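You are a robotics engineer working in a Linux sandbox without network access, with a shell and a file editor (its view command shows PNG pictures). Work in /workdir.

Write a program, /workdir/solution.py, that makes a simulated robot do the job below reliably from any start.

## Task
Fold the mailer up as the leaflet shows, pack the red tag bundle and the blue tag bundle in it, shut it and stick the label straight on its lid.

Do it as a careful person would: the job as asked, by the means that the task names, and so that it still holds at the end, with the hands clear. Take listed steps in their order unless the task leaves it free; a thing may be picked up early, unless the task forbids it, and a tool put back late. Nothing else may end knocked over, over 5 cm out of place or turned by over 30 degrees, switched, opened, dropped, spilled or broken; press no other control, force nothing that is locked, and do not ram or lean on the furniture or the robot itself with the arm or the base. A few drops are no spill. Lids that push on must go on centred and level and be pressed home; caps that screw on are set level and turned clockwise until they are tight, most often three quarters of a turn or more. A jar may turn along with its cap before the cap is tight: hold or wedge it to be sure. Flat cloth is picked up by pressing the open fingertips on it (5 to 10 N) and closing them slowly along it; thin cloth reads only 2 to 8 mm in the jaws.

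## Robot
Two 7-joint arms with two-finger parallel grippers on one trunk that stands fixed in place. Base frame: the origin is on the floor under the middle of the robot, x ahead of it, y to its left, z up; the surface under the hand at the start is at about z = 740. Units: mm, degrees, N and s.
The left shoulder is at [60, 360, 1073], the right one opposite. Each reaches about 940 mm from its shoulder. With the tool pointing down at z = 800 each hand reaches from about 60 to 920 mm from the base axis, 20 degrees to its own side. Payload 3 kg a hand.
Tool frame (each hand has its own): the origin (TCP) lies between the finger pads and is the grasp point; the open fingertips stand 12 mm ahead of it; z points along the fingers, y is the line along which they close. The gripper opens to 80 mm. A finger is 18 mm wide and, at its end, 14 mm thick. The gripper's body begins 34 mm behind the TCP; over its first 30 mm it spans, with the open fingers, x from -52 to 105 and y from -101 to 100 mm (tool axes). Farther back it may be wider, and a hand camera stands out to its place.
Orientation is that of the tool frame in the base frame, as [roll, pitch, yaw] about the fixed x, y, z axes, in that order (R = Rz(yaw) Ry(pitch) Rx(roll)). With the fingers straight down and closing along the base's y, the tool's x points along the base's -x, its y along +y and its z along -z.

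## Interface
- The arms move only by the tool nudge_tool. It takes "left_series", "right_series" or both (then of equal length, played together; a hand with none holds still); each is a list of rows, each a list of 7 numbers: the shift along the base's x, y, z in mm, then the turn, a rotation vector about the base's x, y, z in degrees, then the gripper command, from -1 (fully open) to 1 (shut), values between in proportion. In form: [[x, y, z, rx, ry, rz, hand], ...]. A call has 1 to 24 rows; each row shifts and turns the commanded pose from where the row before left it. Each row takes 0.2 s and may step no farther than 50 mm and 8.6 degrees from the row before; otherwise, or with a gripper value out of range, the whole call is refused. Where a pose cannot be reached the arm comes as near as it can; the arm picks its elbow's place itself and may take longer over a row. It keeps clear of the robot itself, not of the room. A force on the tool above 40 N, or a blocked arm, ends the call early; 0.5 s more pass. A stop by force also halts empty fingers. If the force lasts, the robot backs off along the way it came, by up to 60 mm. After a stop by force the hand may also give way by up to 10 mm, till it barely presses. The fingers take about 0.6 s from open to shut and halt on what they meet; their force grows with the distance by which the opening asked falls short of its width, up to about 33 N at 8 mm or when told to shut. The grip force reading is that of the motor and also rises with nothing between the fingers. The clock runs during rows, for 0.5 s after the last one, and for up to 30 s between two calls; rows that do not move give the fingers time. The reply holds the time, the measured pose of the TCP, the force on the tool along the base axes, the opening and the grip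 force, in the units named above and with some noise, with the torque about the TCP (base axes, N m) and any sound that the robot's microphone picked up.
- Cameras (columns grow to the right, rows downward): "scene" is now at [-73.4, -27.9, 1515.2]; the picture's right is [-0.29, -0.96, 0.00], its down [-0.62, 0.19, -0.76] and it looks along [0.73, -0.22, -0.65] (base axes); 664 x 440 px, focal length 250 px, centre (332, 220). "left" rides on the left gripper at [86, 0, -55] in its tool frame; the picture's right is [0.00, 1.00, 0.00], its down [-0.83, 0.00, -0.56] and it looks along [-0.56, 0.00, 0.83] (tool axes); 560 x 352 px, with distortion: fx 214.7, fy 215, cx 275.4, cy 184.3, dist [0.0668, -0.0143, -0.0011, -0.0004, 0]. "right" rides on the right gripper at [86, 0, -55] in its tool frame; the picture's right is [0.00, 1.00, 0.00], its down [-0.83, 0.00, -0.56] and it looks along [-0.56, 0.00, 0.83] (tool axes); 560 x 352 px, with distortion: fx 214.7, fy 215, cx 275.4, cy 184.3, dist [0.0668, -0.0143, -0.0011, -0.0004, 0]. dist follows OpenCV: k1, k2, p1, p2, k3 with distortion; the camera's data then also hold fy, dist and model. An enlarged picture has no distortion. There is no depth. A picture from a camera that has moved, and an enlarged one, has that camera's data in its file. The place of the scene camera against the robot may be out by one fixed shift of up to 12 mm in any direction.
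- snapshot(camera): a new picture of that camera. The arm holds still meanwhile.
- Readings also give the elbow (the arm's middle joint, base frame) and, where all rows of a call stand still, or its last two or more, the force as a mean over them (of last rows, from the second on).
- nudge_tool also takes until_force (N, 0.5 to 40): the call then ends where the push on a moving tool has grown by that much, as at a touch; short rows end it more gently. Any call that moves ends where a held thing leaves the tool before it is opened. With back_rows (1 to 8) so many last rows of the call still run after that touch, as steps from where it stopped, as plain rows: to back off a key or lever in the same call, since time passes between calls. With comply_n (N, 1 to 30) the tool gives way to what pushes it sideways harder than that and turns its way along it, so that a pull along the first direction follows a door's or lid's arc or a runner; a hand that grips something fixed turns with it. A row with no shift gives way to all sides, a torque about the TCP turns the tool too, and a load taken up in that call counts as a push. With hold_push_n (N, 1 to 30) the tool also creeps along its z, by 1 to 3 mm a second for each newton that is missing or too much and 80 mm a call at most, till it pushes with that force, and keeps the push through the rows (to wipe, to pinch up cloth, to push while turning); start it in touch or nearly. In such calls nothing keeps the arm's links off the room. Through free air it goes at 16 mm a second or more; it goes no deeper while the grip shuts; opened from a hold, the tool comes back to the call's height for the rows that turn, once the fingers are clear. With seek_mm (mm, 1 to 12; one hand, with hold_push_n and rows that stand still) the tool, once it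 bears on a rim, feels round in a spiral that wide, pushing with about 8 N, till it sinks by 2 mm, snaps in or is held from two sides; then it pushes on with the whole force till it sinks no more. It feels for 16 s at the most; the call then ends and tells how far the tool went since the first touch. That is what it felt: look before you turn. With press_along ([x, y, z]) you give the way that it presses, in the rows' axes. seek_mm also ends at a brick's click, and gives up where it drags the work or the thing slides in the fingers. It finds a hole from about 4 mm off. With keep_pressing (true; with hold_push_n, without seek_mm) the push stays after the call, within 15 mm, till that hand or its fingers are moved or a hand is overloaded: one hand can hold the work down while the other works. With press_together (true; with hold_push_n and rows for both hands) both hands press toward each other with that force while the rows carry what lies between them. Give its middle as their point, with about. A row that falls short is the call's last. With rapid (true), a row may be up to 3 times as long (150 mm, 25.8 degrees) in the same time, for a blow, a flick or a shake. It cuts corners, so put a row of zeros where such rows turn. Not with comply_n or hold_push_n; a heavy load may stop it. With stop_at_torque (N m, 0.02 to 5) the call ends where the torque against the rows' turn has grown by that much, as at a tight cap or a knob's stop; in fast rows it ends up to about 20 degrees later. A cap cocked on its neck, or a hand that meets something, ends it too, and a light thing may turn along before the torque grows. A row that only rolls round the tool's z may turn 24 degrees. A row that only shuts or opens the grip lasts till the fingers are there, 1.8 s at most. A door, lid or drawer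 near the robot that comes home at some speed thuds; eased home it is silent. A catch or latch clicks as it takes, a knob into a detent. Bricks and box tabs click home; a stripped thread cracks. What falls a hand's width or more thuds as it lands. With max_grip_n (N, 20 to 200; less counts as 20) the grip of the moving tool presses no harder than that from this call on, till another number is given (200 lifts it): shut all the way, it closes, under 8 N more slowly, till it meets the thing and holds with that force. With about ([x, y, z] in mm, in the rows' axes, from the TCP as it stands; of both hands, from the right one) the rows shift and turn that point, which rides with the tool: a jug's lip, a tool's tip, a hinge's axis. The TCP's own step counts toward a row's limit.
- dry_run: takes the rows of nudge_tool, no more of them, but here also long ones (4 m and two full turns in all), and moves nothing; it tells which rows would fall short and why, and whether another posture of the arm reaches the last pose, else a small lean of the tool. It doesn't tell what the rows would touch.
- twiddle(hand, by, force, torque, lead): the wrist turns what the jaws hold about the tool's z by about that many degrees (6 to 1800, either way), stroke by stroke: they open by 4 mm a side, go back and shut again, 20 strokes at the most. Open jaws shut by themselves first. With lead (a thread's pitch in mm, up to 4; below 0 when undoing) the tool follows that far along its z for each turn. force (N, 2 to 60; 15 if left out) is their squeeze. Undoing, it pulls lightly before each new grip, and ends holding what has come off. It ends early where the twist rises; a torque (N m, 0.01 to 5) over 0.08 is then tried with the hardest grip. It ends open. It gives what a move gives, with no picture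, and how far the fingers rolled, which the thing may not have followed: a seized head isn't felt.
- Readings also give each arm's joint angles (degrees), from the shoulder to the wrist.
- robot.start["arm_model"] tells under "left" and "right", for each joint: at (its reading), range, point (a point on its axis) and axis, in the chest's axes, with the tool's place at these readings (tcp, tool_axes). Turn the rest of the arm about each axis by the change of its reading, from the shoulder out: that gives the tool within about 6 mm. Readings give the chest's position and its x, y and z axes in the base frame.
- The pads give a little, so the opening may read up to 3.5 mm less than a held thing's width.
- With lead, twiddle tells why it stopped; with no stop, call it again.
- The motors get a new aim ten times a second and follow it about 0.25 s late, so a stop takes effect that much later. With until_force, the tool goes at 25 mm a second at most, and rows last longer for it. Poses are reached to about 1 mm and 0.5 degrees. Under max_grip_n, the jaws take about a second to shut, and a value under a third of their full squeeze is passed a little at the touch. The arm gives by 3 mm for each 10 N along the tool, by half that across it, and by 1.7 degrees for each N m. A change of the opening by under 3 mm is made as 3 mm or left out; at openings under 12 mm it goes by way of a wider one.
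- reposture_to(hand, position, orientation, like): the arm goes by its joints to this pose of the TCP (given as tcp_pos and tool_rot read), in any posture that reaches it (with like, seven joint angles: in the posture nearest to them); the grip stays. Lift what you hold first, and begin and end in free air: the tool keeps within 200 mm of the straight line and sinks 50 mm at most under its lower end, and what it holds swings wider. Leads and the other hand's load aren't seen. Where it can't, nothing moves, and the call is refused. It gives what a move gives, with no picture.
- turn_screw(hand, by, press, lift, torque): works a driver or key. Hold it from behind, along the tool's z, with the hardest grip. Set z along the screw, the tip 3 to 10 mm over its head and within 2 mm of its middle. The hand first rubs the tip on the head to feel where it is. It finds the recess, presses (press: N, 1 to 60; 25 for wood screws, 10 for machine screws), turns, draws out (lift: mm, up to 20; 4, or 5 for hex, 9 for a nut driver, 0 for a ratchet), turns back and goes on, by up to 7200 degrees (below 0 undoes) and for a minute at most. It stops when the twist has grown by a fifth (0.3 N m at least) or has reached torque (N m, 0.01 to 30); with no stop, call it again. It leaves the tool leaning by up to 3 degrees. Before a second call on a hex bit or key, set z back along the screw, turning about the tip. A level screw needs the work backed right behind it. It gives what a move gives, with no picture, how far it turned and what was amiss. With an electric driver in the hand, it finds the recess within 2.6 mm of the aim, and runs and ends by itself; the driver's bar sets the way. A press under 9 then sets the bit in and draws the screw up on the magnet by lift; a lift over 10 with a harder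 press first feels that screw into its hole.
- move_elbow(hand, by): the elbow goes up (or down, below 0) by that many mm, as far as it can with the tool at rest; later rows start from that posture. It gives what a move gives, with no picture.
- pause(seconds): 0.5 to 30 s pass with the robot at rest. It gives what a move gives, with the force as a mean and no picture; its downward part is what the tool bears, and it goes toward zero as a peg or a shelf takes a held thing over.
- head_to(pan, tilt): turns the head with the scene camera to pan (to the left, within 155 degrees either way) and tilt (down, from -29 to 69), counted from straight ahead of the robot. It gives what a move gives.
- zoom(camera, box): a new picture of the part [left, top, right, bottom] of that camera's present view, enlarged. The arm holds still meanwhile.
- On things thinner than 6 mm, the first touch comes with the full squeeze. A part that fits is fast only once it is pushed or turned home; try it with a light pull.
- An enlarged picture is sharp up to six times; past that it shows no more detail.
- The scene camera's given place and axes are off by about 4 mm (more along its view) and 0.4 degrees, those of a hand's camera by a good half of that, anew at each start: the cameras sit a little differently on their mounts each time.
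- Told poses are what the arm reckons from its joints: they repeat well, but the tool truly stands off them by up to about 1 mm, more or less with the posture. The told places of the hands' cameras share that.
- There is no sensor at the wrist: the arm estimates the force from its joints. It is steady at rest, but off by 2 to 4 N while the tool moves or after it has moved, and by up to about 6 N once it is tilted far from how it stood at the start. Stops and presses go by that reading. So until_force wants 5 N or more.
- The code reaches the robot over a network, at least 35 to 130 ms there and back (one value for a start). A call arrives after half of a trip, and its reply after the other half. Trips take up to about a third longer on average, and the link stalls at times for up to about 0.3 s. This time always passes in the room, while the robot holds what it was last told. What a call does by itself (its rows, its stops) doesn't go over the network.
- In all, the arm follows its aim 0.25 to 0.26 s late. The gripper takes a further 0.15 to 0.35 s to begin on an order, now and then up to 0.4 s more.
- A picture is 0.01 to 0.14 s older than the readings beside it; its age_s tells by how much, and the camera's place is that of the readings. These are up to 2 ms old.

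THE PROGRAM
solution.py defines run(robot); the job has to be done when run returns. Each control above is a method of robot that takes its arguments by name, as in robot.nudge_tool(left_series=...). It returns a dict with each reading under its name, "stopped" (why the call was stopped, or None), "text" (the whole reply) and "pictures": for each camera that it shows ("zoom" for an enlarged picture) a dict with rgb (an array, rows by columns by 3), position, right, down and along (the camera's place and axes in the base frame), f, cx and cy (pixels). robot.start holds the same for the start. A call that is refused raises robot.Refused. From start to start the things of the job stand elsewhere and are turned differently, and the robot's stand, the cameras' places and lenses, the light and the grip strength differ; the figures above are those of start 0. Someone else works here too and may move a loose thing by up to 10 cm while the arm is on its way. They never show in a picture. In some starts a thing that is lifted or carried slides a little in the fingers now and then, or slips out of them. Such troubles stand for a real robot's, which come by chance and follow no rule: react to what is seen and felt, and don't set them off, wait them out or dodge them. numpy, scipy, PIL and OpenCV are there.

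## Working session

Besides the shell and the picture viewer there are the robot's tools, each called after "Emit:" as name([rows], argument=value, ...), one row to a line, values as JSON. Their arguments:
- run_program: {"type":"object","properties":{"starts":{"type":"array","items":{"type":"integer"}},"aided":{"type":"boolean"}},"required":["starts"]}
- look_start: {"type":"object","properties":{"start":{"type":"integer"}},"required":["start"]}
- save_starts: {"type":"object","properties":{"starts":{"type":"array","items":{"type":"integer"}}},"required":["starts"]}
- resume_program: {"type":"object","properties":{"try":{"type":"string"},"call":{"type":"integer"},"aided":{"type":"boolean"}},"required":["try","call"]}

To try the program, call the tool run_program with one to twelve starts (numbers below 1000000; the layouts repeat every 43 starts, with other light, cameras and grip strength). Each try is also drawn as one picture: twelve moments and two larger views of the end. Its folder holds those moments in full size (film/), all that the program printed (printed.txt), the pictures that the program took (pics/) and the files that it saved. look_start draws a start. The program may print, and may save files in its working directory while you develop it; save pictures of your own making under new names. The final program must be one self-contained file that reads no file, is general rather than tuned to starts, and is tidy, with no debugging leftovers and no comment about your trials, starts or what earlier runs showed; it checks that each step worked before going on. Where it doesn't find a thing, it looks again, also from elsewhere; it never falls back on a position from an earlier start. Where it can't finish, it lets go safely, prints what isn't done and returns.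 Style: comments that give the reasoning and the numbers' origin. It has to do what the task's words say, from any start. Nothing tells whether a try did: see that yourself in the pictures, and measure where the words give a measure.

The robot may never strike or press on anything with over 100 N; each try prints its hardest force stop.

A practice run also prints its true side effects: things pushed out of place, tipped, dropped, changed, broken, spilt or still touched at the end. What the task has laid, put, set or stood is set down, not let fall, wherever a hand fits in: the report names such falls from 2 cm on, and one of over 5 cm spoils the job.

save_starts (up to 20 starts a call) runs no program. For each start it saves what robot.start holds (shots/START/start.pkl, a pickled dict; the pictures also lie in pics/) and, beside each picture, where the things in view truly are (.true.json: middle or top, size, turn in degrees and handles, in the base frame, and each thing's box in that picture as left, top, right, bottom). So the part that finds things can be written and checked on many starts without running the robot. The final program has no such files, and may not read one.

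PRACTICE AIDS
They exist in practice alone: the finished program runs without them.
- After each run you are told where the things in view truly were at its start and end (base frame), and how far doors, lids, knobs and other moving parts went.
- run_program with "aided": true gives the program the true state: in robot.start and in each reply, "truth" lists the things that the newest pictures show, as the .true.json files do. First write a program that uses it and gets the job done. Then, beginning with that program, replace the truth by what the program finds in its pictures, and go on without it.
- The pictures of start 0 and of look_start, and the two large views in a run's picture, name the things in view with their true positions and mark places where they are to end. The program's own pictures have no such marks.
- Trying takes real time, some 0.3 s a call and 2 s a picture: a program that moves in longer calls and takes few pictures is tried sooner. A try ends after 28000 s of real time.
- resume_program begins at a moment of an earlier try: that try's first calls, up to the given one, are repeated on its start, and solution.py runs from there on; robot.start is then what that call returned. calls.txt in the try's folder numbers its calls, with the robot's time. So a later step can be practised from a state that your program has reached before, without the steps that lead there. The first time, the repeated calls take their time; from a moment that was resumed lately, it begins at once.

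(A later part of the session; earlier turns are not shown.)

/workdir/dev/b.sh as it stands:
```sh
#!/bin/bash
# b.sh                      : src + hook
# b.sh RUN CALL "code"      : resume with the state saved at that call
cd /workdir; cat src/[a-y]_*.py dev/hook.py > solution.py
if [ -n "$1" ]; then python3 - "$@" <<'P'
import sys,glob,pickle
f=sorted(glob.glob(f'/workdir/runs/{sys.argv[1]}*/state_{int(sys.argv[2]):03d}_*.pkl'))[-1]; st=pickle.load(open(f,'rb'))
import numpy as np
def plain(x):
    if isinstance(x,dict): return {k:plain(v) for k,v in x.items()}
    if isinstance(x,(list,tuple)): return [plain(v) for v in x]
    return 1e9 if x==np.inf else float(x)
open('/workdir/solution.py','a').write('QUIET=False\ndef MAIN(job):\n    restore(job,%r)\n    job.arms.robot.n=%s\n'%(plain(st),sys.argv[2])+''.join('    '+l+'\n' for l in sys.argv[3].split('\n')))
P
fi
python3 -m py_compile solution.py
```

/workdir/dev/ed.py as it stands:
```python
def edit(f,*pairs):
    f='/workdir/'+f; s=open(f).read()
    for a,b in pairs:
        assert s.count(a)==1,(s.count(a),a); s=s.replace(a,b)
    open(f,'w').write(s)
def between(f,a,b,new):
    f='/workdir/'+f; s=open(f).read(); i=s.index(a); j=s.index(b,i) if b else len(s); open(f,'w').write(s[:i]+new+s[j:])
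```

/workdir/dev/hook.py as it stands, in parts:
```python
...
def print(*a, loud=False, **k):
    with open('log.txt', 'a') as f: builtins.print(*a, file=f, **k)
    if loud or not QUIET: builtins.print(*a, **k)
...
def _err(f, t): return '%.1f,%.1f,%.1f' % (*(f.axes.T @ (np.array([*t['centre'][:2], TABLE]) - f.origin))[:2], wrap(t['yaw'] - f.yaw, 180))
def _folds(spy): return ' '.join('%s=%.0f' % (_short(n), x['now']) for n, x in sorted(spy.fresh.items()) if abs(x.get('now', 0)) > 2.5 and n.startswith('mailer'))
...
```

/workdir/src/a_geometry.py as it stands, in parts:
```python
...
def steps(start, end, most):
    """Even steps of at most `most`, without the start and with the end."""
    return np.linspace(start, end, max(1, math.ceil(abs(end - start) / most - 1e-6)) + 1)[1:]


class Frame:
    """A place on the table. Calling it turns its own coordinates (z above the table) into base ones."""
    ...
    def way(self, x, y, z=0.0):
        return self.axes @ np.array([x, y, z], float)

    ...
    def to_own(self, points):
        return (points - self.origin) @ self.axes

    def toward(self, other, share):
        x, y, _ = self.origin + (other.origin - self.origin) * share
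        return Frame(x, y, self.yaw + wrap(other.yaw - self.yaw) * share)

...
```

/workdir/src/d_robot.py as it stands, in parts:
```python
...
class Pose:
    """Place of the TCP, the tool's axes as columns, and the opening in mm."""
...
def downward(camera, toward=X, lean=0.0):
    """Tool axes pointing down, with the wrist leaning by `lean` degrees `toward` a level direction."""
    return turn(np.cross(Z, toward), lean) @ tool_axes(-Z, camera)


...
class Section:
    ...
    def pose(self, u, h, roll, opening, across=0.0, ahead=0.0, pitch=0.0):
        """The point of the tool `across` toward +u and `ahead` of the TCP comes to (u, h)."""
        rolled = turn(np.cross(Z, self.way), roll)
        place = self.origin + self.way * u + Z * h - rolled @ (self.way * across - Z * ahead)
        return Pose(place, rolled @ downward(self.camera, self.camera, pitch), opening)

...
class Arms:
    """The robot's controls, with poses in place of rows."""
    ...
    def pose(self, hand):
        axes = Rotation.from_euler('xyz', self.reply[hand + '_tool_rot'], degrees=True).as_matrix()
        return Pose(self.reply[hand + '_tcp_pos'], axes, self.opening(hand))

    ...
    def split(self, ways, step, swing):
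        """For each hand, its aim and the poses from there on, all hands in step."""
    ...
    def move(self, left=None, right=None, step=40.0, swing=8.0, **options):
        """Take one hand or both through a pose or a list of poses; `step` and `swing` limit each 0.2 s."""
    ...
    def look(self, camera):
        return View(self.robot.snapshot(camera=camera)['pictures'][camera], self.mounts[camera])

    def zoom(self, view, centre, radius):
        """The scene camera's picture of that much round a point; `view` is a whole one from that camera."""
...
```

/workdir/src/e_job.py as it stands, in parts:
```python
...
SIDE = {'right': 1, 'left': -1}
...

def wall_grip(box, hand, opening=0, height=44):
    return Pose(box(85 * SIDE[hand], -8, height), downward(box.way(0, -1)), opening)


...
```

Emit:
resume_program(try="runs/127_start6", call=271, aided=true)

```text
start 6: the program ran to its end; ended at 570 s after 2 calls; force stops 0; side effects: none; picture: runs/129_start6/film.png
truly, at the start (base frame, mm): mailer middle [514.0, -87.0, 741.0], turned 114.0 degrees; red tag bundle middle [412.0, 217.0, 748.0], turned 177.0 degrees; mailer inside top [510.0, -89.0, 743.0], turned 114.0 degrees; blue tag bundle middle [592.0, 102.0, 748.0], turned 129.0 degrees; label middle [405.0, -515.0, 815.0], turned -73.0 degrees; label feeder middle [444.0, -503.0, 777.0], turned -73.0 degrees; mailer left inner wall middle [588.0, -251.0, 741.0], turned to 0.0 degrees (shut 90.0, open 0.0); mailer left wall top middle [575.0, -223.0, 741.0], turned to 0.0 degrees (shut 90.0, open 0.0); mailer left back ear middle [485.0, -219.0, 741.0], turned to 0.0 degrees (shut 90.0, open 0.0); mailer left outer wall middle [562.0, -194.0, 741.0], turned to -0.0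 degrees (shut 90.0, open 0.0); mailer right front ear middle [544.0, 45.0, 741.0], turned to -0.0 degrees (shut 90.0, open 0.0); mailer left lid wing middle [405.0, -243.0, 741.0], turned to 0.0 degrees (shut 90.0, open 0.0); mailer right inner wall middle [440.0, 77.0, 741.0], turned to 0.0 degrees (shut 90.0, open 0.0); mailer right wall top middle [453.0, 49.0, 741.0], turned to 0.0 degrees (shut 90.0, open 0.0); mailer right outer wall middle [466.0, 20.0, 741.0], turned to -0.0 degrees (shut 90.0, open 0.0); mailer left front ear middle [633.0, -153.0, 741.0], turned to -0.0 degrees (shut 90.0, open 0.0)
truly, at the end (base frame, mm): mailer middle [562.0, -58.0, 741.0], turned -107.0 degrees; red tag bundle middle [657.0, 421.0, 748.0], turned 179.0 degrees; mailer inside top [565.0, -59.0, 743.0], turned -107.0 degrees; blue tag bundle middle [656.0, 339.0, 748.0], turned 180.0 degrees; label middle [405.0, -515.0, 815.0], turned -73.0 degrees; stripper plate middle [490.0, 475.0, 756.0], turned 0.0 degrees; head plate middle [490.0, 397.0, 758.0], turned 0.0 degrees; label feeder middle [444.0, -503.0, 777.0], turned -73.0 degrees; plate rest middle [490.0, 436.0, 746.0], turned -90.0 degrees; punch block middle [525.0, 570.0, 762.0], turned -90.0 degrees; mailer right lid wing middle [583.0, -146.0, 855.0], turned to 87.9 degrees (shut 90.0, open 0.0); mailer right wall top middle [536.0, -139.0, 799.0], turned to 88.0 degrees (shut 90.0, open 0.0); mailer tuck flap middle [622.0, -77.0, 918.0], turned to 56.1 degrees (shut 90.0, open 0.0); mailer right outer wall middle [535.0, -142.0, 770.0], turned to 89.5 degrees (shut 90.0, open 0.0); mailer right inner wall middle [537.0, -136.0, 771.0], turned to 91.3 degrees (shut 90.0, open 0.0); mailer right front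 ear middle [507.0, -130.0, 769.0], turned to 89.5 degrees (shut 90.0, open 0.0)
truly, parts that move: mailer left inner wall turns from 90 (shut) to 0 (open) degrees: 0 at the start, 0 to 91 on the way, 91 at the end; mailer left wall top turns from 90 (shut) to 0 (open) degrees: 0 at the start, 0 to 88.3 on the way, 88.3 at the end; mailer left back ear turns from 90 (shut) to 0 (open) degrees: 0 at the start, 0 to 0 on the way, 0 at the end; mailer left outer wall turns from 90 (shut) to 0 (open) degrees: -0 at the start, -0 to 90 on the way, 89.5 at the end; mailer right front ear turns from 90 (shut) to 0 (open) degrees: -0 at the start, -0 to 89.5 on the way, 89.5 at the end; mailer left lid wing turns from 90 (shut) to 0 (open) degrees: 0 at the start, 0 to 91 on the way, 91 at the end; mailer right inner wall turns from 90 (shut) to 0 (open) degrees: 0 at the start, 0 to 91.3 on the way, 91.3 at the end; mailer right wall top turns from 90 (shut) to 0 (open) degrees: 0 at the start, 0 to 88 on the way, 88 at the end
  > a l [-470.4 -255.6  289.8] e[-0.2  0.3 -0.9] F[-0.2  1.3  0.3] w75.9 r [325.8  12.6 290.3] e[-0.  -0.5  0.2] F[-1.3  0.4  0.8] w50.1 
       RLW=88 ROW=90 RWT=88 TF=56 @0.7,0.2,1.6 t0
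```

```bash
cd /workdir; dev/b.sh 127_start6 277 "peek(job,'a',('scene',))
job.arms.go('left', job.arms.aim['left'].raised(26))
peek(job,'b',('scene',))"
```

```text
(no output)
```

Emit:
resume_program(try="runs/127_start6", call=277, aided=true)

```text
start 6: the program ran to its end; ended at 578 s after 4 calls; force stops 0; side effects: order pack is still touched; picture: runs/130_start6/film.png
truly, at the start (base frame, mm): mailer middle [514.0, -87.0, 741.0], turned 114.0 degrees; red tag bundle middle [412.0, 217.0, 748.0], turned 177.0 degrees; mailer inside top [510.0, -89.0, 743.0], turned 114.0 degrees; blue tag bundle middle [592.0, 102.0, 748.0], turned 129.0 degrees; label middle [405.0, -515.0, 815.0], turned -73.0 degrees; label feeder middle [444.0, -503.0, 777.0], turned -73.0 degrees; mailer left inner wall middle [588.0, -251.0, 741.0], turned to 0.0 degrees (shut 90.0, open 0.0); mailer left wall top middle [575.0, -223.0, 741.0], turned to 0.0 degrees (shut 90.0, open 0.0); mailer left back ear middle [485.0, -219.0, 741.0], turned to 0.0 degrees (shut 90.0, open 0.0); mailer left outer wall middle [562.0, -194.0, 741.0], turned to -0.0 degrees (shut 90.0, open 0.0); mailer right front ear middle [544.0, 45.0, 741.0], turned to -0.0 degrees (shut 90.0, open 0.0); mailer left lid wing middle [405.0, -243.0, 741.0], turned to 0.0 degrees (shut 90.0, open 0.0); mailer right inner wall middle [440.0, 77.0, 741.0], turned to 0.0 degrees (shut 90.0, open 0.0); mailer right wall top middle [453.0, 49.0, 741.0], turned to 0.0 degrees (shut 90.0, open 0.0); mailer right outer wall middle [466.0, 20.0, 741.0], turned to -0.0 degrees (shut 90.0, open 0.0); mailer left front ear middle [633.0, -153.0, 741.0], turned to -0.0 degrees (shut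 90.0, open 0.0)
truly, at the end (base frame, mm): mailer middle [562.0, -58.0, 741.0], turned -107.0 degrees; red tag bundle middle [657.0, 421.0, 748.0], turned 179.0 degrees; mailer inside top [565.0, -59.0, 743.0], turned -107.0 degrees; blue tag bundle middle [655.0, 339.0, 774.0], turned -180.0 degrees; label middle [405.0, -515.0, 815.0], turned -73.0 degrees; head plate middle [490.0, 397.0, 758.0], turned 0.0 degrees; plate rest middle [490.0, 436.0, 746.0], turned -90.0 degrees; stripper plate middle [490.0, 475.0, 756.0], turned 0.0 degrees; punch block middle [525.0, 570.0, 762.0], turned -90.0 degrees; label feeder middle [444.0, -503.0, 777.0], turned -73.0 degrees; mailer right lid wing middle [583.0, -146.0, 855.0], turned to 87.9 degrees (shut 90.0, open 0.0); mailer left front ear middle [558.0, 32.0, 769.0], turned to 89.5 degrees (shut 90.0, open 0.0); mailer left outer wall middle [588.0, 26.0, 770.0], turned to 89.5 degrees (shut 90.0, open 0.0); mailer left wall top middle [587.0, 23.0, 799.0], turned to 88.3 degrees (shut 90.0, open 0.0); mailer left inner wall middle [586.0, 20.0, 771.0], turned to 91.0 degrees (shut 90.0, open 0.0); mailer left back ear middle [616.0, 14.0, 768.0], turned to 89.5 degrees (shut 90.0, open 0.0)
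truly, parts that move: mailer left inner wall turns from 90 (shut) to 0 (open) degrees: 0 at the start, 0 to 91 on the way, 91 at the end; mailer left wall top turns from 90 (shut) to 0 (open) degrees: 0 at the start, 0 to 88.3 on the way, 88.3 at the end; mailer left back ear turns from 90 (shut) to 0 (open) degrees: 0 at the start, 0 to 89.5 on the way, 89.5 at the end; mailer left outer wall turns from 90 (shut) to 0 (open) degrees: -0 at the start, -0 to 89.5 on the way, 89.5 at the end; mailer right front ear turns from 90 (shut) to 0 (open) degrees: -0 at the start, -0 to 89.5 on the way, 89.5 at the end; mailer left lid wing turns from 90 (shut) to 0 (open) degrees: 0 at the start, 0 to 91 on the way, 91 at the end; mailer right inner wall turns from 90 (shut) to 0 (open) degrees: 0 at the start, 0 to 91.3 on the way, 91.3 at the end; mailer right wall top turns from 90 (shut) to 0 (open) degrees: 0 at the start, 0 to 88 on the way, 88 at the end
  > a l [-395.3  -67.8   17.2] e[-0.2  1.1 -0.2] F[-0.3 -1.6  1.2] w38.7 r [325.5  12.7 290.3] e[-0.3 -0.4  0.2] F[-1.3  0.1  0.7] w50.1 
       LBE=90 LFE=90 LIW=91 LOW=90 LWT=88 RLW=88 @0.7,0.2,1.6 t0
  > b l [-395.   -69.2   42.8] e[ 0.1 -0.3 -0.6] F[-1.1 -0.5 -1.1] w38.7 r [325.4  12.9 290.3] e[-0.4 -0.3  0.2] F[-1.4  0.3  0.6] w50.1 
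       LBE=90 LFE=90 LIW=91 LOW=90 LWT=88 RLW=88 @0.7,0.2,1.6 t0
```

```bash
cd /workdir; sed -n 276,281p runs/127_start6/calls.txt; python3 - <<'P'
import pickle
s=pickle.load(open('runs/127_start6/state_277_take_bundle.pkl','rb')); print(s['bundles'],s['aim']['left'])
P
dev/b.sh 127_start6 277 "arms=job.arms; self=job; x=30
b=job.bundles['blue']; g=job.bundle_grip(b,30); own=Frame(b.x,b.y,b.yaw+180*(g.axes[:,0]@b.way(1,0)<0)); grip=Pose(own.to_own(g.place),own.axes.T@g.axes,0)
place = lambda x, y: Frame(*self.box(x, y)[:2], self.box.yaw - 90)
at = lambda x, y, z: self.carrying(grip, place(x, y), z)
lifted = arms.aim['left'].raised(26)
way=[lifted, lifted.shifted(Y * min(0, 270 - lifted.place[1])), at(-190, -30, 26), at(-150, -70, 80), at(x, -57, 80), at(x, -57, 80)]
ser=arms.split({'left':way},30,8)['left']; print(len(ser))
for k in range(1,len(ser),3):
    arms.go('left',ser[k:k+3],step=30.1,swing=8.1); peek(job,'k%02d'%k,('scene',),hs='l')"
```

```text
276 566.3 s nudge_tool
277 569.1 s nudge_tool
278 573.6 s nudge_tool
279 573.7 s snapshot
280 574.0 s snapshot
281 576.2 s nudge_tool
{'red': (658.5853658536585, 420.0, 180.0), 'blue': (652.9804656814797, 338.9434999551364, 179.7633272900113)} ([622.9807216235886, 339.0674211438956, 757.4], [[-0.9999914685963722, 0.0041307062919732195, -6.8023616615287155e-19], [0.0041307062919732195, 0.9999914685963722, 4.1993411652649274e-19], [-6.819649872809261e-19, -4.1712067808749213e-19, -0.9999999999999999]], 0)
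```

Emit:
resume_program(try="runs/127_start6", call=277, aided=true)

```text
start 6: the program ran to its end; ended at 588 s after 16 calls; force stops 0; side effects: none; picture: runs/131_start6/film.png
truly, at the start (base frame, mm): mailer middle [514.0, -87.0, 741.0], turned 114.0 degrees; red tag bundle middle [412.0, 217.0, 748.0], turned 177.0 degrees; mailer inside top [510.0, -89.0, 743.0], turned 114.0 degrees; blue tag bundle middle [592.0, 102.0, 748.0], turned 129.0 degrees; label middle [405.0, -515.0, 815.0], turned -73.0 degrees; label feeder middle [444.0, -503.0, 777.0], turned -73.0 degrees; mailer left inner wall middle [588.0, -251.0, 741.0], turned to 0.0 degrees (shut 90.0, open 0.0); mailer left wall top middle [575.0, -223.0, 741.0], turned to 0.0 degrees (shut 90.0, open 0.0); mailer left back ear middle [485.0, -219.0, 741.0], turned to 0.0 degrees (shut 90.0, open 0.0); mailer left outer wall middle [562.0, -194.0, 741.0], turned to -0.0 degrees (shut 90.0, open 0.0); mailer right front ear middle [544.0, 45.0, 741.0], turned to -0.0 degrees (shut 90.0, open 0.0); mailer left lid wing middle [405.0, -243.0, 741.0], turned to 0.0 degrees (shut 90.0, open 0.0); mailer right inner wall middle [440.0, 77.0, 741.0], turned to 0.0 degrees (shut 90.0, open 0.0); mailer right wall top middle [453.0, 49.0, 741.0], turned to 0.0 degrees (shut 90.0, open 0.0); mailer right outer wall middle [466.0, 20.0, 741.0], turned to -0.0 degrees (shut 90.0, open 0.0); mailer left front ear middle [633.0, -153.0, 741.0], turned to -0.0 degrees (shut 90.0, open 0.0)
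truly, at the end (base frame, mm): mailer middle [562.0, -58.0, 741.0], turned -107.0 degrees; red tag bundle middle [657.0, 421.0, 748.0], turned 179.0 degrees; mailer inside top [565.0, -59.0, 743.0], turned -107.0 degrees; blue tag bundle middle [654.0, 334.0, 748.0], turned -176.0 degrees; label middle [405.0, -515.0, 815.0], turned -73.0 degrees; mailer front wall middle [510.0, -42.0, 770.0], turned to 89.7 degrees (shut 90.0, open 0.0); mailer right front ear middle [507.0, -130.0, 769.0], turned to 89.5 degrees (shut 90.0, open 0.0); mailer right wall top middle [536.0, -139.0, 799.0], turned to 88.0 degrees (shut 90.0, open 0.0); mailer right outer wall middle [535.0, -142.0, 770.0], turned to 89.5 degrees (shut 90.0, open 0.0); mailer left front ear middle [558.0, 32.0, 769.0], turned to 89.5 degrees (shut 90.0, open 0.0); mailer right lid wing middle [583.0, -146.0, 855.0], turned to 87.9 degrees (shut 90.0, open 0.0); mailer left wall top middle [587.0, 23.0, 799.0], turned to 88.3 degrees (shut 90.0, open 0.0); mailer left inner wall middle [586.0, 20.0, 771.0], turned to 91.0 degrees (shut 90.0, open 0.0); mailer lid middle [625.0, -78.0, 849.0], turned to -15.4 degrees (shut 90.0, open 0.0); mailer back wall middle [613.0, -74.0, 770.0], turned to 90.8 degrees (shut 90.0, open 0.0); mailer left outer wall middle [588.0, 26.0, 770.0], turned to 89.5 degrees (shut 90.0, open 0.0)
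truly, parts that move: mailer left inner wall turns from 90 (shut) to 0 (open) degrees: 0 at the start, 0 to 91 on the way, 91 at the end; mailer left wall top turns from 90 (shut) to 0 (open) degrees: 0 at the start, 0 to 88.3 on the way, 88.3 at the end; mailer left back ear turns from 90 (shut) to 0 (open) degrees: 0 at the start, 0 to 89.5 on the way, 89.5 at the end; mailer left outer wall turns from 90 (shut) to 0 (open) degrees: -0 at the start, -0 to 89.5 on the way, 89.5 at the end; mailer right front ear turns from 90 (shut) to 0 (open) degrees: -0 at the start, -0 to 89.5 on the way, 89.5 at the end; mailer left lid wing turns from 90 (shut) to 0 (open) degrees: 0 at the start, 0 to 91 on the way, 91 at the end; mailer right inner wall turns from 90 (shut) to 0 (open) degrees: 0 at the start, 0 to 91.3 on the way, 91.3 at the end; mailer right wall top turns from 90 (shut) to 0 (open) degrees: 0 at the start, 0 to 88 on the way, 88 at the end
21
   !278 ['stopped in row 3 (left hand): the held thing left the tool; the commanded pose is now the measured one']
  > k01 l [-351.4  -53.8   43.5] e[-0.   0.4  0.1] F[-1.6 -0.4 -0.4] w0.0 
       LBE=90 LFE=90 LIW=91 LLW=91 LOW=90 LWT=88 @0.7,0.2,1.6 t0
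  > k04 l [-273.4  -51.9   43.3] e[ 0.3  0.2 -0.1] F[-1.3  1.   0.3] w0.0 
       FW=90 LBE=90 LFE=90 LIW=91 LLW=91 LOW=90 LWT=88 @0.7,0.2,1.6 t0
  > k07 l [-189.7  -59.8   43.2] e[ 0.3  0.2 -0.2] F[-2.1  1.2  0. ] w0.0 
       BW=91 FW=90 LBE=90 LFE=90 LIW=91 LLW=91 LOW=90 LWT=88 L=-15 TF=56 @0.7,0.2,1.6 t0
  > k10 l [-149.7 -100.    97.6] e[0.3 0.  0.2] F[-0.4  0.1  1.9] w0.0 
       BW=91 FW=90 LBE=90 LFE=90 LIW=91 LLW=91 LOW=90 LWT=88 L=-15 RFE=90 TF=56 @0.7,0.2,1.6 t0
  > k13 l [-73.2 -94.5  96.7] e[-0.4 -0.  -0.7] F[-1.  -0.5  0. ] w0.0 
       BW=91 FW=90 LBE=90 LFE=90 LIW=91 LLW=91 LOW=90 LWT=88 L=-15 RFE=90 RWT=88 @0.7,0.2,1.6 t0
  > k16 l [  4.3 -88.9  97.5] e[ 0.1 -0.   0.1] F[-1.4  0.2  0.7] w0.0 
       FW=90 LFE=90 LIW=91 LLW=91 LOW=90 LWT=88 L=-15 RFE=90 RLW=88 ROW=90 RWT=88 @0.7,0.2,1.6 t0
  > k19 l [ 30.6 -87.2  97.5] e[ 0.6 -0.2  0.1] F[-0.8  0.8  0.4] w0.0 
       BW=91 FW=90 LFE=90 LIW=91 LOW=90 LWT=88 L=-15 RFE=90 RLW=88 ROW=90 RWT=88 @0.7,0.2,1.6 t0
```

```bash
cd /workdir; dev/b.sh 127_start6 279 "arms=job.arms; self=job; x=30
peek(job,'a',('scene','right'))
b=job.bundles['blue']; g=job.bundle_grip(b,30); own=Frame(b.x,b.y,b.yaw+180*(g.axes[:,0]@b.way(1,0)<0)); grip=Pose(own.to_own(g.place),own.axes.T@g.axes,0)
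place = lambda x, y: Frame(*self.box(x, y)[:2], self.box.yaw - 90)
at = lambda x, y, z: self.carrying(grip, place(x, y), z)
trace(job,('scene','right'),'l')
arms.go('left', [at(x, -37, 65)],step=20)
arms.go('left', [at(x, 3, 65)],step=20)
arms.go('left', [at(x, 3, 22)], step=20)
arms.go('left', [at(x, 3, 8.5)] * 2, step=5)
arms.grip('left', 45)
arms.go('left', [at(x, 3, 62).opened(45)] * 2, max_grip_n=200)
arms.go('left', [at(x, -57, 82).opened(45), at(-150, -77, 110).opened(45)])
job.pack('red',-30)"
```

```text
(no output)
```

Emit:
resume_program(try="runs/127_start6", call=279, aided=true)

```text
start 6: the program ran to its end; ended at 591 s after 17 calls; force stops 3, the hardest at 58 N; side effects: order box right roll is still touched; order pack is still touched; picture: runs/132_start6/film.png
truly, at the start (base frame, mm): mailer middle [514.0, -87.0, 741.0], turned 114.0 degrees; red tag bundle middle [412.0, 217.0, 748.0], turned 177.0 degrees; mailer inside top [510.0, -89.0, 743.0], turned 114.0 degrees; blue tag bundle middle [592.0, 102.0, 748.0], turned 129.0 degrees; label middle [405.0, -515.0, 815.0], turned -73.0 degrees; label feeder middle [444.0, -503.0, 777.0], turned -73.0 degrees; mailer left inner wall middle [588.0, -251.0, 741.0], turned to 0.0 degrees (shut 90.0, open 0.0); mailer left wall top middle [575.0, -223.0, 741.0], turned to 0.0 degrees (shut 90.0, open 0.0); mailer left back ear middle [485.0, -219.0, 741.0], turned to 0.0 degrees (shut 90.0, open 0.0); mailer left outer wall middle [562.0, -194.0, 741.0], turned to -0.0 degrees (shut 90.0, open 0.0); mailer right front ear middle [544.0, 45.0, 741.0], turned to -0.0 degrees (shut 90.0, open 0.0); mailer left lid wing middle [405.0, -243.0, 741.0], turned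 to 0.0 degrees (shut 90.0, open 0.0); mailer right inner wall middle [440.0, 77.0, 741.0], turned to 0.0 degrees (shut 90.0, open 0.0); mailer right wall top middle [453.0, 49.0, 741.0], turned to 0.0 degrees (shut 90.0, open 0.0); mailer right outer wall middle [466.0, 20.0, 741.0], turned to -0.0 degrees (shut 90.0, open 0.0); mailer left front ear middle [633.0, -153.0, 741.0], turned to -0.0 degrees (shut 90.0, open 0.0)
truly, at the end (base frame, mm): mailer middle [579.0, -79.0, 744.0], turned -93.0 degrees; red tag bundle middle [657.0, 421.0, 748.0], turned 179.0 degrees; mailer inside top [582.0, -79.0, 745.0], turned -93.0 degrees; blue tag bundle middle [562.0, -147.0, 809.0], turned 146.0 degrees; label middle [405.0, -515.0, 815.0], turned -73.0 degrees; mailer right wall top middle [574.0, -165.0, 799.0], turned to 91.4 degrees (shut 90.0, open 0.0); mailer front wall middle [525.0, -77.0, 772.0], turned to 90.4 degrees (shut 90.0, open 0.0); mailer right outer wall middle [574.0, -168.0, 770.0], turned to 89.5 degrees (shut 90.0, open 0.0); mailer right lid wing middle [620.0, -163.0, 856.0], turned to 83.6 degrees (shut 90.0, open 0.0); mailer back wall middle [632.0, -83.0, 773.0], turned to 90.6 degrees (shut 90.0, open 0.0); mailer lid middle [645.0, -85.0, 852.0], turned to -15.4 degrees (shut 90.0, open 0.0); mailer left wall top middle [583.0, 5.0, 803.0], turned to 88.3 degrees (shut 90.0, open 0.0); mailer left front ear middle [553.0, 7.0, 773.0], turned to 89.5 degrees (shut 90.0, open 0.0); mailer left inner wall middle [583.0, 2.0, 775.0], turned to 91.0 degrees (shut 90.0, open 0.0); mailer left outer wall middle [583.0, 9.0, 775.0], turned to 89.5 degrees (shut 90.0, open 0.0); mailer tuck flap middle [641.0, -87.0, 921.0], turned to 56.1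 degrees (shut 90.0, open 0.0)
truly, parts that move: mailer left inner wall turns from 90 (shut) to 0 (open) degrees: 0 at the start, 0 to 91 on the way, 91 at the end; mailer left wall top turns from 90 (shut) to 0 (open) degrees: 0 at the start, 0 to 88.3 on the way, 88.3 at the end; mailer left back ear turns from 90 (shut) to 0 (open) degrees: 0 at the start, 0 to 89.5 on the way, 89.5 at the end; mailer left outer wall turns from 90 (shut) to 0 (open) degrees: -0 at the start, -0 to 89.5 on the way, 89.5 at the end; mailer right front ear turns from 90 (shut) to 0 (open) degrees: -0 at the start, -0 to 89.5 on the way, 89.5 at the end; mailer left lid wing turns from 90 (shut) to 0 (open) degrees: 0 at the start, 0 to 91 on the way, 91 at the end; mailer right inner wall turns from 90 (shut) to 0 (open) degrees: 0 at the start, 0 to 91.3 on the way, 87.9 at the end; mailer right wall top turns from 90 (shut) to 0 (open) degrees: 0 at the start, 0 to 91.5 on the way, 91.4 at the end
  > a l [   8.8 -115.2   97.2] e[ 0.1 -0.2 -0.2] F[-1.2 -0.3  0.1] w38.7 r [266.2  61.2 290.4] e[-0.  -0.5  0.3] F[-1.9  0.1  0.8] w50.1 
       BW=91 FW=90 LFE=90 LIW=91 LOW=90 LWT=88 L=-15 RFE=90 RIW=91 RLW=88 ROW=90 RWT=88 @-43.2,-39.0,17.4 t0
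  > t01 l [ 29.8 -66.6  82.9] e[-0.2  0.4  0.5] F[-0.7 -0.5  1.5] w38.7 
       BW=91 FW=90 LIW=91 LOW=90 LWT=88 L=-15 RFE=90 RIW=91 RLW=88 ROW=90 RWT=88 TF=56 @-43.2,-39.0,17.4 t0
  > t02 l [ 29.8 -26.4  82.5] e[-0.2  0.6  0.1] F[ 0.1 -0.2 -0.3] w38.7 
       BW=91 FW=90 LFE=90 LIW=91 LWT=88 L=-15 RFE=90 RIW=91 RLW=84 ROW=90 RWT=88 TF=56 @-36.0,-15.9,30.4 t0
   !289 ['stopped in row 3 (left hand): the force on the tool passed its limit at 45 N (the readings are from after the stop); the']
   !290 ['stopped in row 4 (left hand): the force on the tool passed its limit at 58 N (the readings are from after the stop); the']
   !291 ['stopped in row 5 (left hand): the force on the tool passed its limit at 46 N (the readings are from after the stop); the']
  > t03 l [ 30.5 -20.1  70.9] e[0. 0. 0.] F[-2.1  0.1  4.5] w39.0 
       BW=91 FW=90 LFE=90 LIW=91 LOW=90 LWT=88 L=-15 RIW=88 RLW=84 ROW=90 RWT=91 TF=56 @-35.5,-13.1,31.4 t1
TROUBLE 293 the left hand stopped: stopped in row 5 (left hand): the force on the tool passed its limit at 46 N (the readings are from after the stop); the commanded pose is now the measured one []
left [ 30.5 -20.1  70.9] [1.3 1.7 4.5] 39.0 [ 29.  44.  18.  96. -18.  40.  22.]
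right [266.2  61.3 290.3] [-0.3  0.5  0.4] 50.1 [ -4. -21.   2. 147.   1.  54.  -2.]
BW=91 FW=90 LFE=90 LIW=91 LOW=90 LWT=88 L=-15 RIW=88 RLW=84 ROW=90 RWT=91 TF=56
BW=91 FW=90 LFE=90 LIW=91 LOW=90 LWT=88 L=-15 RLW=84 ROW=90 RWT=91 TF=56
BW=91 FW=90 LFE=90 LIW=91 LOW=90 LWT=88 L=-15 RLW=84 ROW=90 RWT=91 TF=56
```

```bash
cd /workdir; ls runs/127_start6/pics | grep png | tail -16 | tr '\n' ' '; cat dev/mont.py; python3 - <<'P'
from PIL import Image
import glob
fs=sorted(glob.glob('runs/127_start6/pics/3[1-4]*.png'))[-9:]
W=Image.new('RGB',(560*3,352*3))
for i,f in enumerate(fs): W.paste(Image.open(f).convert('RGB'),(560*(i%3),352*(i//3)))
W.save('t.png'); print(fs)
P
```

```text
293_right.png 303_left.png 318_left.png 320_left.png 324_left.png 325_left.png 330_left.png 333_left.png 335_left.png 340_left.png 341_left.png 346_left.png 349_right.png 362_scene.png 363_left.png 364_right.png import sys,glob,os
from PIL import Image,ImageDraw
# mont.py run cols scale names...
run=sorted(glob.glob(f'/workdir/runs/{sys.argv[1]}*'))[-1]; cols=int(sys.argv[2]); sc=float(sys.argv[3])
names=sys.argv[4:]
fs=[]
for n in names: fs+=sorted(glob.glob(f'{run}/p_{n}.png'))
ims=[Image.open(f) for f in fs]
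w=int(max(i.width for i in ims)*sc); h=int(max(i.height for i in ims)*sc)
W=Image.new('RGB',(w*cols,h*((len(ims)+cols-1)//cols)))
for k,(i,f) in enumerate(zip(ims,fs)):
    i=i.resize((int(i.width*sc),int(i.height*sc)),Image.LANCZOS); ImageDraw.Draw(i).text((4,2),os.path.basename(f)[2:-4],fill=(255,255,0)); W.paste(i,(w*(k%cols),h*(k//cols)))
W.save('/workdir/t.png')
['runs/127_start6/pics/324_left.png', 'runs/127_start6/pics/325_left.png', 'runs/127_start6/pics/330_left.png', 'runs/127_start6/pics/333_left.png', 'runs/127_start6/pics/335_left.png', 'runs/127_start6/pics/340_left.png', 'runs/127_start6/pics/341_left.png', 'runs/127_start6/pics/346_left.png', 'runs/127_start6/pics/349_right.png']
```

View /workdir/t.png

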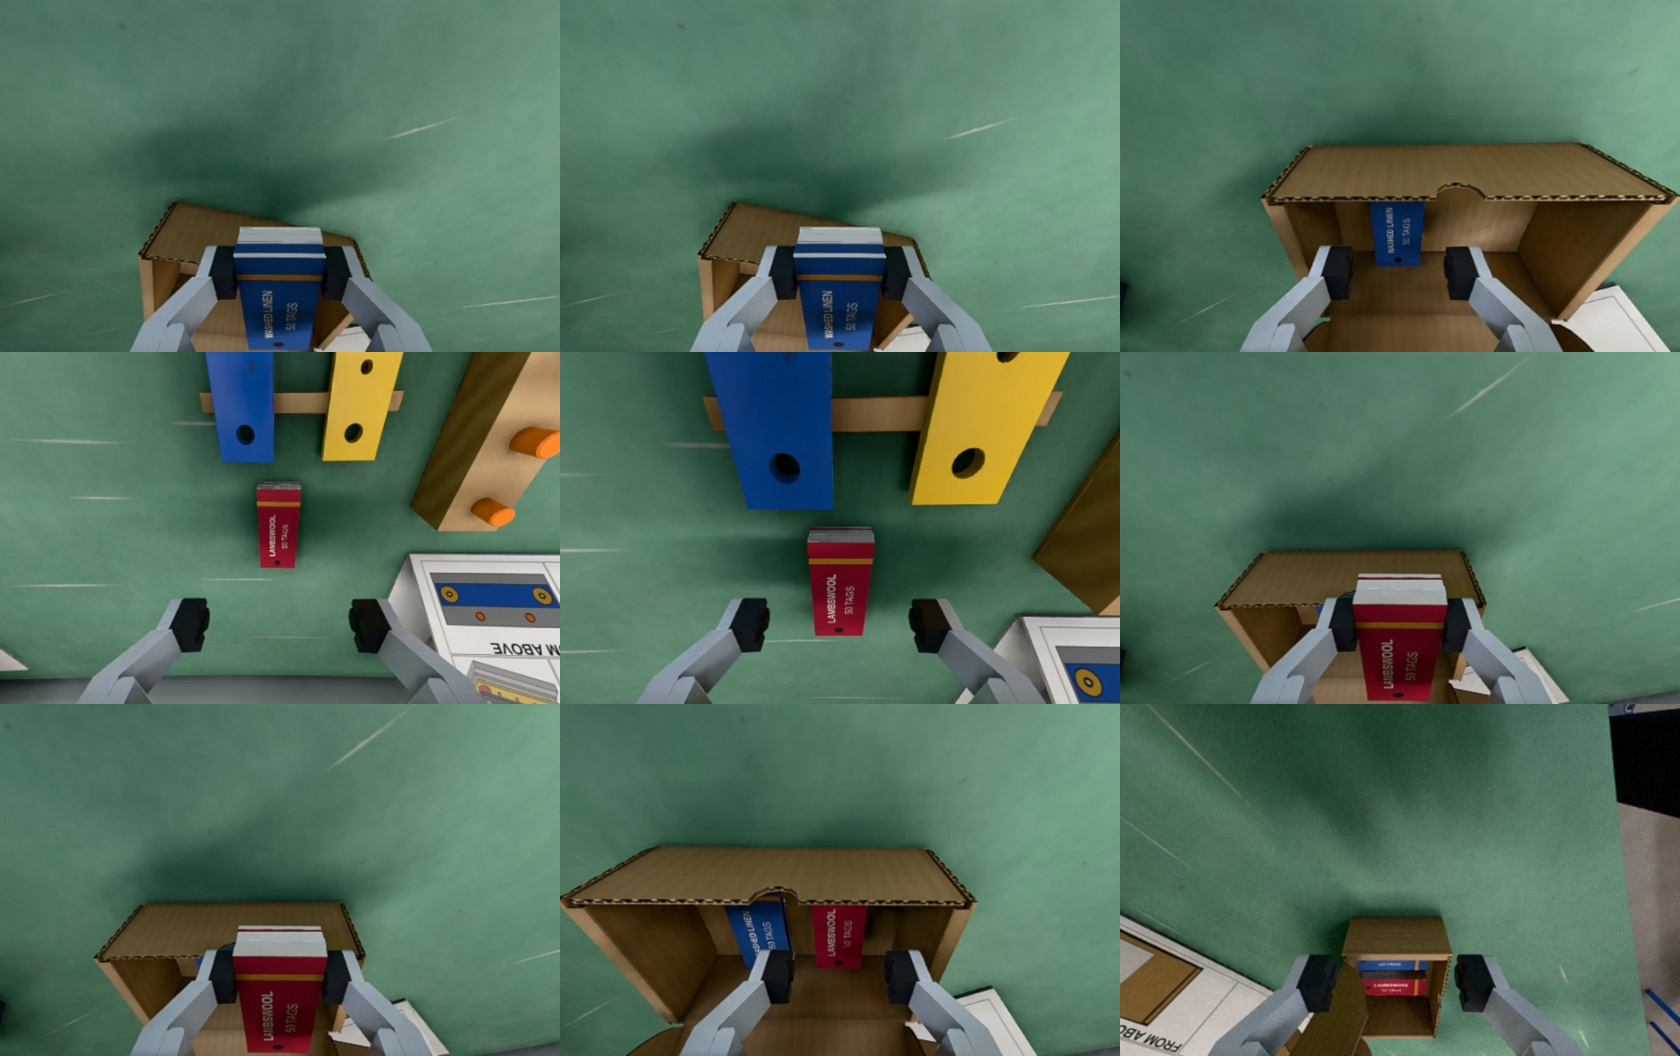

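```bash
cd /workdir; cat >> dev/hook.py <<'P'
def displace(job, x, y, yaw, tell=False):
    arms, start, goal = job.arms, job.box, Frame(x, y, yaw); keep = arms.aim['right']
    Arms.move(arms, right=[wall_grip(start, 'right', 30, 200), wall_grip(start, 'right', 30, 90), wall_grip(start, 'right', 30)] + [wall_grip(start, 'right')] * 4)
    Arms.move(arms, right=[wall_grip(start.toward(goal, t), 'right') for t in steps(0, 1, .1)])
    Arms.move(arms, right=[wall_grip(goal, 'right', 30)] * 3 + [wall_grip(goal, 'right', 30, 200), keep])
    if tell: job.box = goal
def folds_line(job, tag, keys=('RLW', 'LLW', 'L', 'TF')):
    a = job.arms; spy = a.robot
    if job.whole_view is None: job.whole_view = a.look('scene')
    F = {}
    for c in ('right', 'left'): a.look(c); F.update(spy.fresh)
    a.zoom(job.whole_view, job.box(0, 0, 60), 200); F.update(spy.fresh); spy.fresh = F; t = F.get('mailer')
    print('  >', tag, job.box.to_own(a.pose('left').place), *[x for x in _folds(spy).split() if x.split('=')[0] in keys], t and '@' + _err(job.box, t))
def trace_folds(job):
    f = job.arms.move; n = [0]
    def w(*a, **k):
        try: f(*a, **k)
        finally: n[0] += 1; folds_line(job, n[0])
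    job.arms.move = w
P
dev/b.sh 127_start6 271 "displace(job,570,-117,-124)
trace_folds(job)
job.pack('blue',30); job.pack('red',-30); job.inspect_side('right')"
```

```text
(no output)
```

Emit:
resume_program(try="runs/127_start6", call=271, aided=true)

```text
start 6: the program ran to its end; ended at 577 s after 6 calls; force stops 3, the hardest at 47 N; side effects: order box right dust is still touched; order box front is still touched; picture: runs/133_start6/film.png
truly, at the start (base frame, mm): mailer middle [514.0, -87.0, 741.0], turned 114.0 degrees; red tag bundle middle [412.0, 217.0, 748.0], turned 177.0 degrees; mailer inside top [510.0, -89.0, 743.0], turned 114.0 degrees; blue tag bundle middle [592.0, 102.0, 748.0], turned 129.0 degrees; label middle [405.0, -515.0, 815.0], turned -73.0 degrees; label feeder middle [444.0, -503.0, 777.0], turned -73.0 degrees; mailer left inner wall middle [588.0, -251.0, 741.0], turned to 0.0 degrees (shut 90.0, open 0.0); mailer left wall top middle [575.0, -223.0, 741.0], turned to 0.0 degrees (shut 90.0, open 0.0); mailer left back ear middle [485.0, -219.0, 741.0], turned to 0.0 degrees (shut 90.0, open 0.0); mailer left outer wall middle [562.0, -194.0, 741.0], turned to -0.0 degrees (shut 90.0, open 0.0); mailer right front ear middle [544.0, 45.0, 741.0], turned to -0.0 degrees (shut 90.0, open 0.0); mailer left lid wing middle [405.0, -243.0, 741.0], turned to 0.0 degrees (shut 90.0, open 0.0); mailer right inner wall middle [440.0, 77.0, 741.0], turned to 0.0 degrees (shut 90.0, open 0.0); mailer right wall top middle [453.0, 49.0, 741.0], turned to 0.0 degrees (shut 90.0, open 0.0); mailer right outer wall middle [466.0, 20.0, 741.0], turned to -0.0 degrees (shut 90.0, open 0.0); mailer left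 front ear middle [633.0, -153.0, 741.0], turned to -0.0 degrees (shut 90.0, open 0.0)
truly, at the end (base frame, mm): mailer middle [561.0, -51.0, 774.0], turned -109.0 degrees; red tag bundle middle [657.0, 421.0, 748.0], turned 179.0 degrees; blue tag bundle middle [656.0, 339.0, 748.0], turned 180.0 degrees; label middle [405.0, -515.0, 815.0], turned -73.0 degrees; mailer right front ear middle [526.0, -129.0, 816.0], turned to 89.4 degrees (shut 90.0, open 0.0); mailer right outer wall middle [549.0, -140.0, 797.0], turned to 89.5 degrees (shut 90.0, open 0.0); mailer right wall top middle [567.0, -143.0, 820.0], turned to 84.4 degrees (shut 90.0, open 0.0); mailer front wall middle [536.0, -42.0, 830.0], turned to 87.6 degrees (shut 90.0, open 0.0); mailer lid middle [642.0, -78.0, 836.0], turned to 37.0 degrees (shut 90.0, open 0.0); mailer back wall middle [620.0, -71.0, 762.0], turned to 85.8 degrees (shut 90.0, open 0.0); mailer tuck flap middle [628.0, -73.0, 903.0], turned to 56.1 degrees (shut 90.0, open 0.0); mailer left lid wing middle [647.0, 1.0, 838.0], turned to 90.9 degrees (shut 90.0, open 0.0); mailer left outer wall middle [606.0, 28.0, 797.0], turned to 89.5 degrees (shut 90.0, open 0.0); hole punch middle [480.0, 570.0, 770.0], turned -90.0 degrees; hole punch middle [435.0, 570.0, 770.0], turned -90.0 degrees; hole punch middle [525.0, 570.0, 770.0], turned -90.0 degrees
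truly, parts that move: mailer left inner wall turns from 90 (shut) to 0 (open) degrees: 0 at the start, 0 to 91.2 on the way, 91.2 at the end; mailer left wall top turns from 90 (shut) to 0 (open) degrees: 0 at the start, 0 to 88.1 on the way, 88.1 at the end; mailer left back ear turns from 90 (shut) to 0 (open) degrees: 0 at the start, 0 to 0 on the way, 0 at the end; mailer left outer wall turns from 90 (shut) to 0 (open) degrees: -0 at the start, -0 to 89.5 on the way, 89.5 at the end; mailer right front ear turns from 90 (shut) to 0 (open) degrees: -0 at the start, -0 to 89.5 on the way, 89.4 at the end; mailer left lid wing turns from 90 (shut) to 0 (open) degrees: 0 at the start, 0 to 90.9 on the way, 90.9 at the end; mailer right inner wall turns from 90 (shut) to 0 (open) degrees: 0 at the start, 0 to 94.8 on the way, 94.8 at the end; mailer right wall top turns from 90 (shut) to 0 (open) degrees: 0 at the start, 0 to 88 on the way, 84.4 at the end
   !272 ['stopped in row 13 (right hand): the force on the tool passed its limit at 47 N (the readings are from after the stop); t']
   !273 ['stopped in row 4 (right hand): the force on the tool passed its limit at 42 N (the readings are from after the stop); th']
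   !274 ['stopped in row 5 (right hand): the force on the tool passed its limit at 42 N (the readings are from after the stop); th']
TROUBLE 274 the right hand stopped: stopped in row 5 (right hand): the force on the tool passed its limit at 42 N (the readings are from after the stop); the commanded pose is now the measured one [('displace', 1559)]
left [-470.3 -255.8  289.9] [0.  0.1 0.6] 75.9 [-17. -18.   2. 145.   1.  53. -16.]
right [79.6 -0.8 83.7] [-0.8  1.1 11. ] 9.6 [ 11.  22.  13. 133. -14.  23.  55.]
BW=86 FW=87 LFE=89 LIW=91 L=37 RFE=89 RIW=95 RLW=86 ROW=90 RWT=86 TF=56
BW=86 FW=88 LFE=89 LIW=91 LLW=91 LWT=88 L=37 RLW=86 ROW=90 RWT=84 TF=56
BW=86 FW=88 LLW=91 LOW=90 L=37 RFE=89 ROW=90 RWT=84 TF=56
```

```bash
cd /workdir; python3 - <<'P'
import sys; sys.path.insert(0,'dev')
from ed import *
edit('src/e_job.py',("""def wall_grip(box, hand, opening=0, height=44):
    return Pose(box(85 * SIDE[hand], -8, height), downward(box.way(0, -1)), opening)""",
"""def wall_grip(box, hand, opening=0, height=44, y=-8):
    return Pose(box(85 * SIDE[hand], y, height), downward(box.way(0, -1)), opening)"""))
between('dev/hook.py','def displace','def folds_line','''def displace(job, x, y, yaw, tell=False):
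    arms, start, goal = job.arms, job.box, Frame(x, y, yaw); keep = arms.aim['right']
    g = lambda box, opening=0, height=44: wall_grip(box, 'right', opening, height, -36)
    Arms.move(arms, right=[g(start, 30, 230), g(start, 30, 90), g(start, 30)] + [g(start)] * 4)
    Arms.move(arms, right=[g(start.toward(goal, t)) for t in steps(0, 1, .1)])
    Arms.move(arms, right=[g(goal, 30)] * 3 + [g(goal, 30, 230), keep])
    if tell: job.box = goal
''')
P
dev/b.sh 127_start6 271 "displace(job,570,-117,-124)
trace_folds(job)
job.pack('blue',30); job.pack('red',-30); job.inspect_side('right')"
```

```text
(no output)
```

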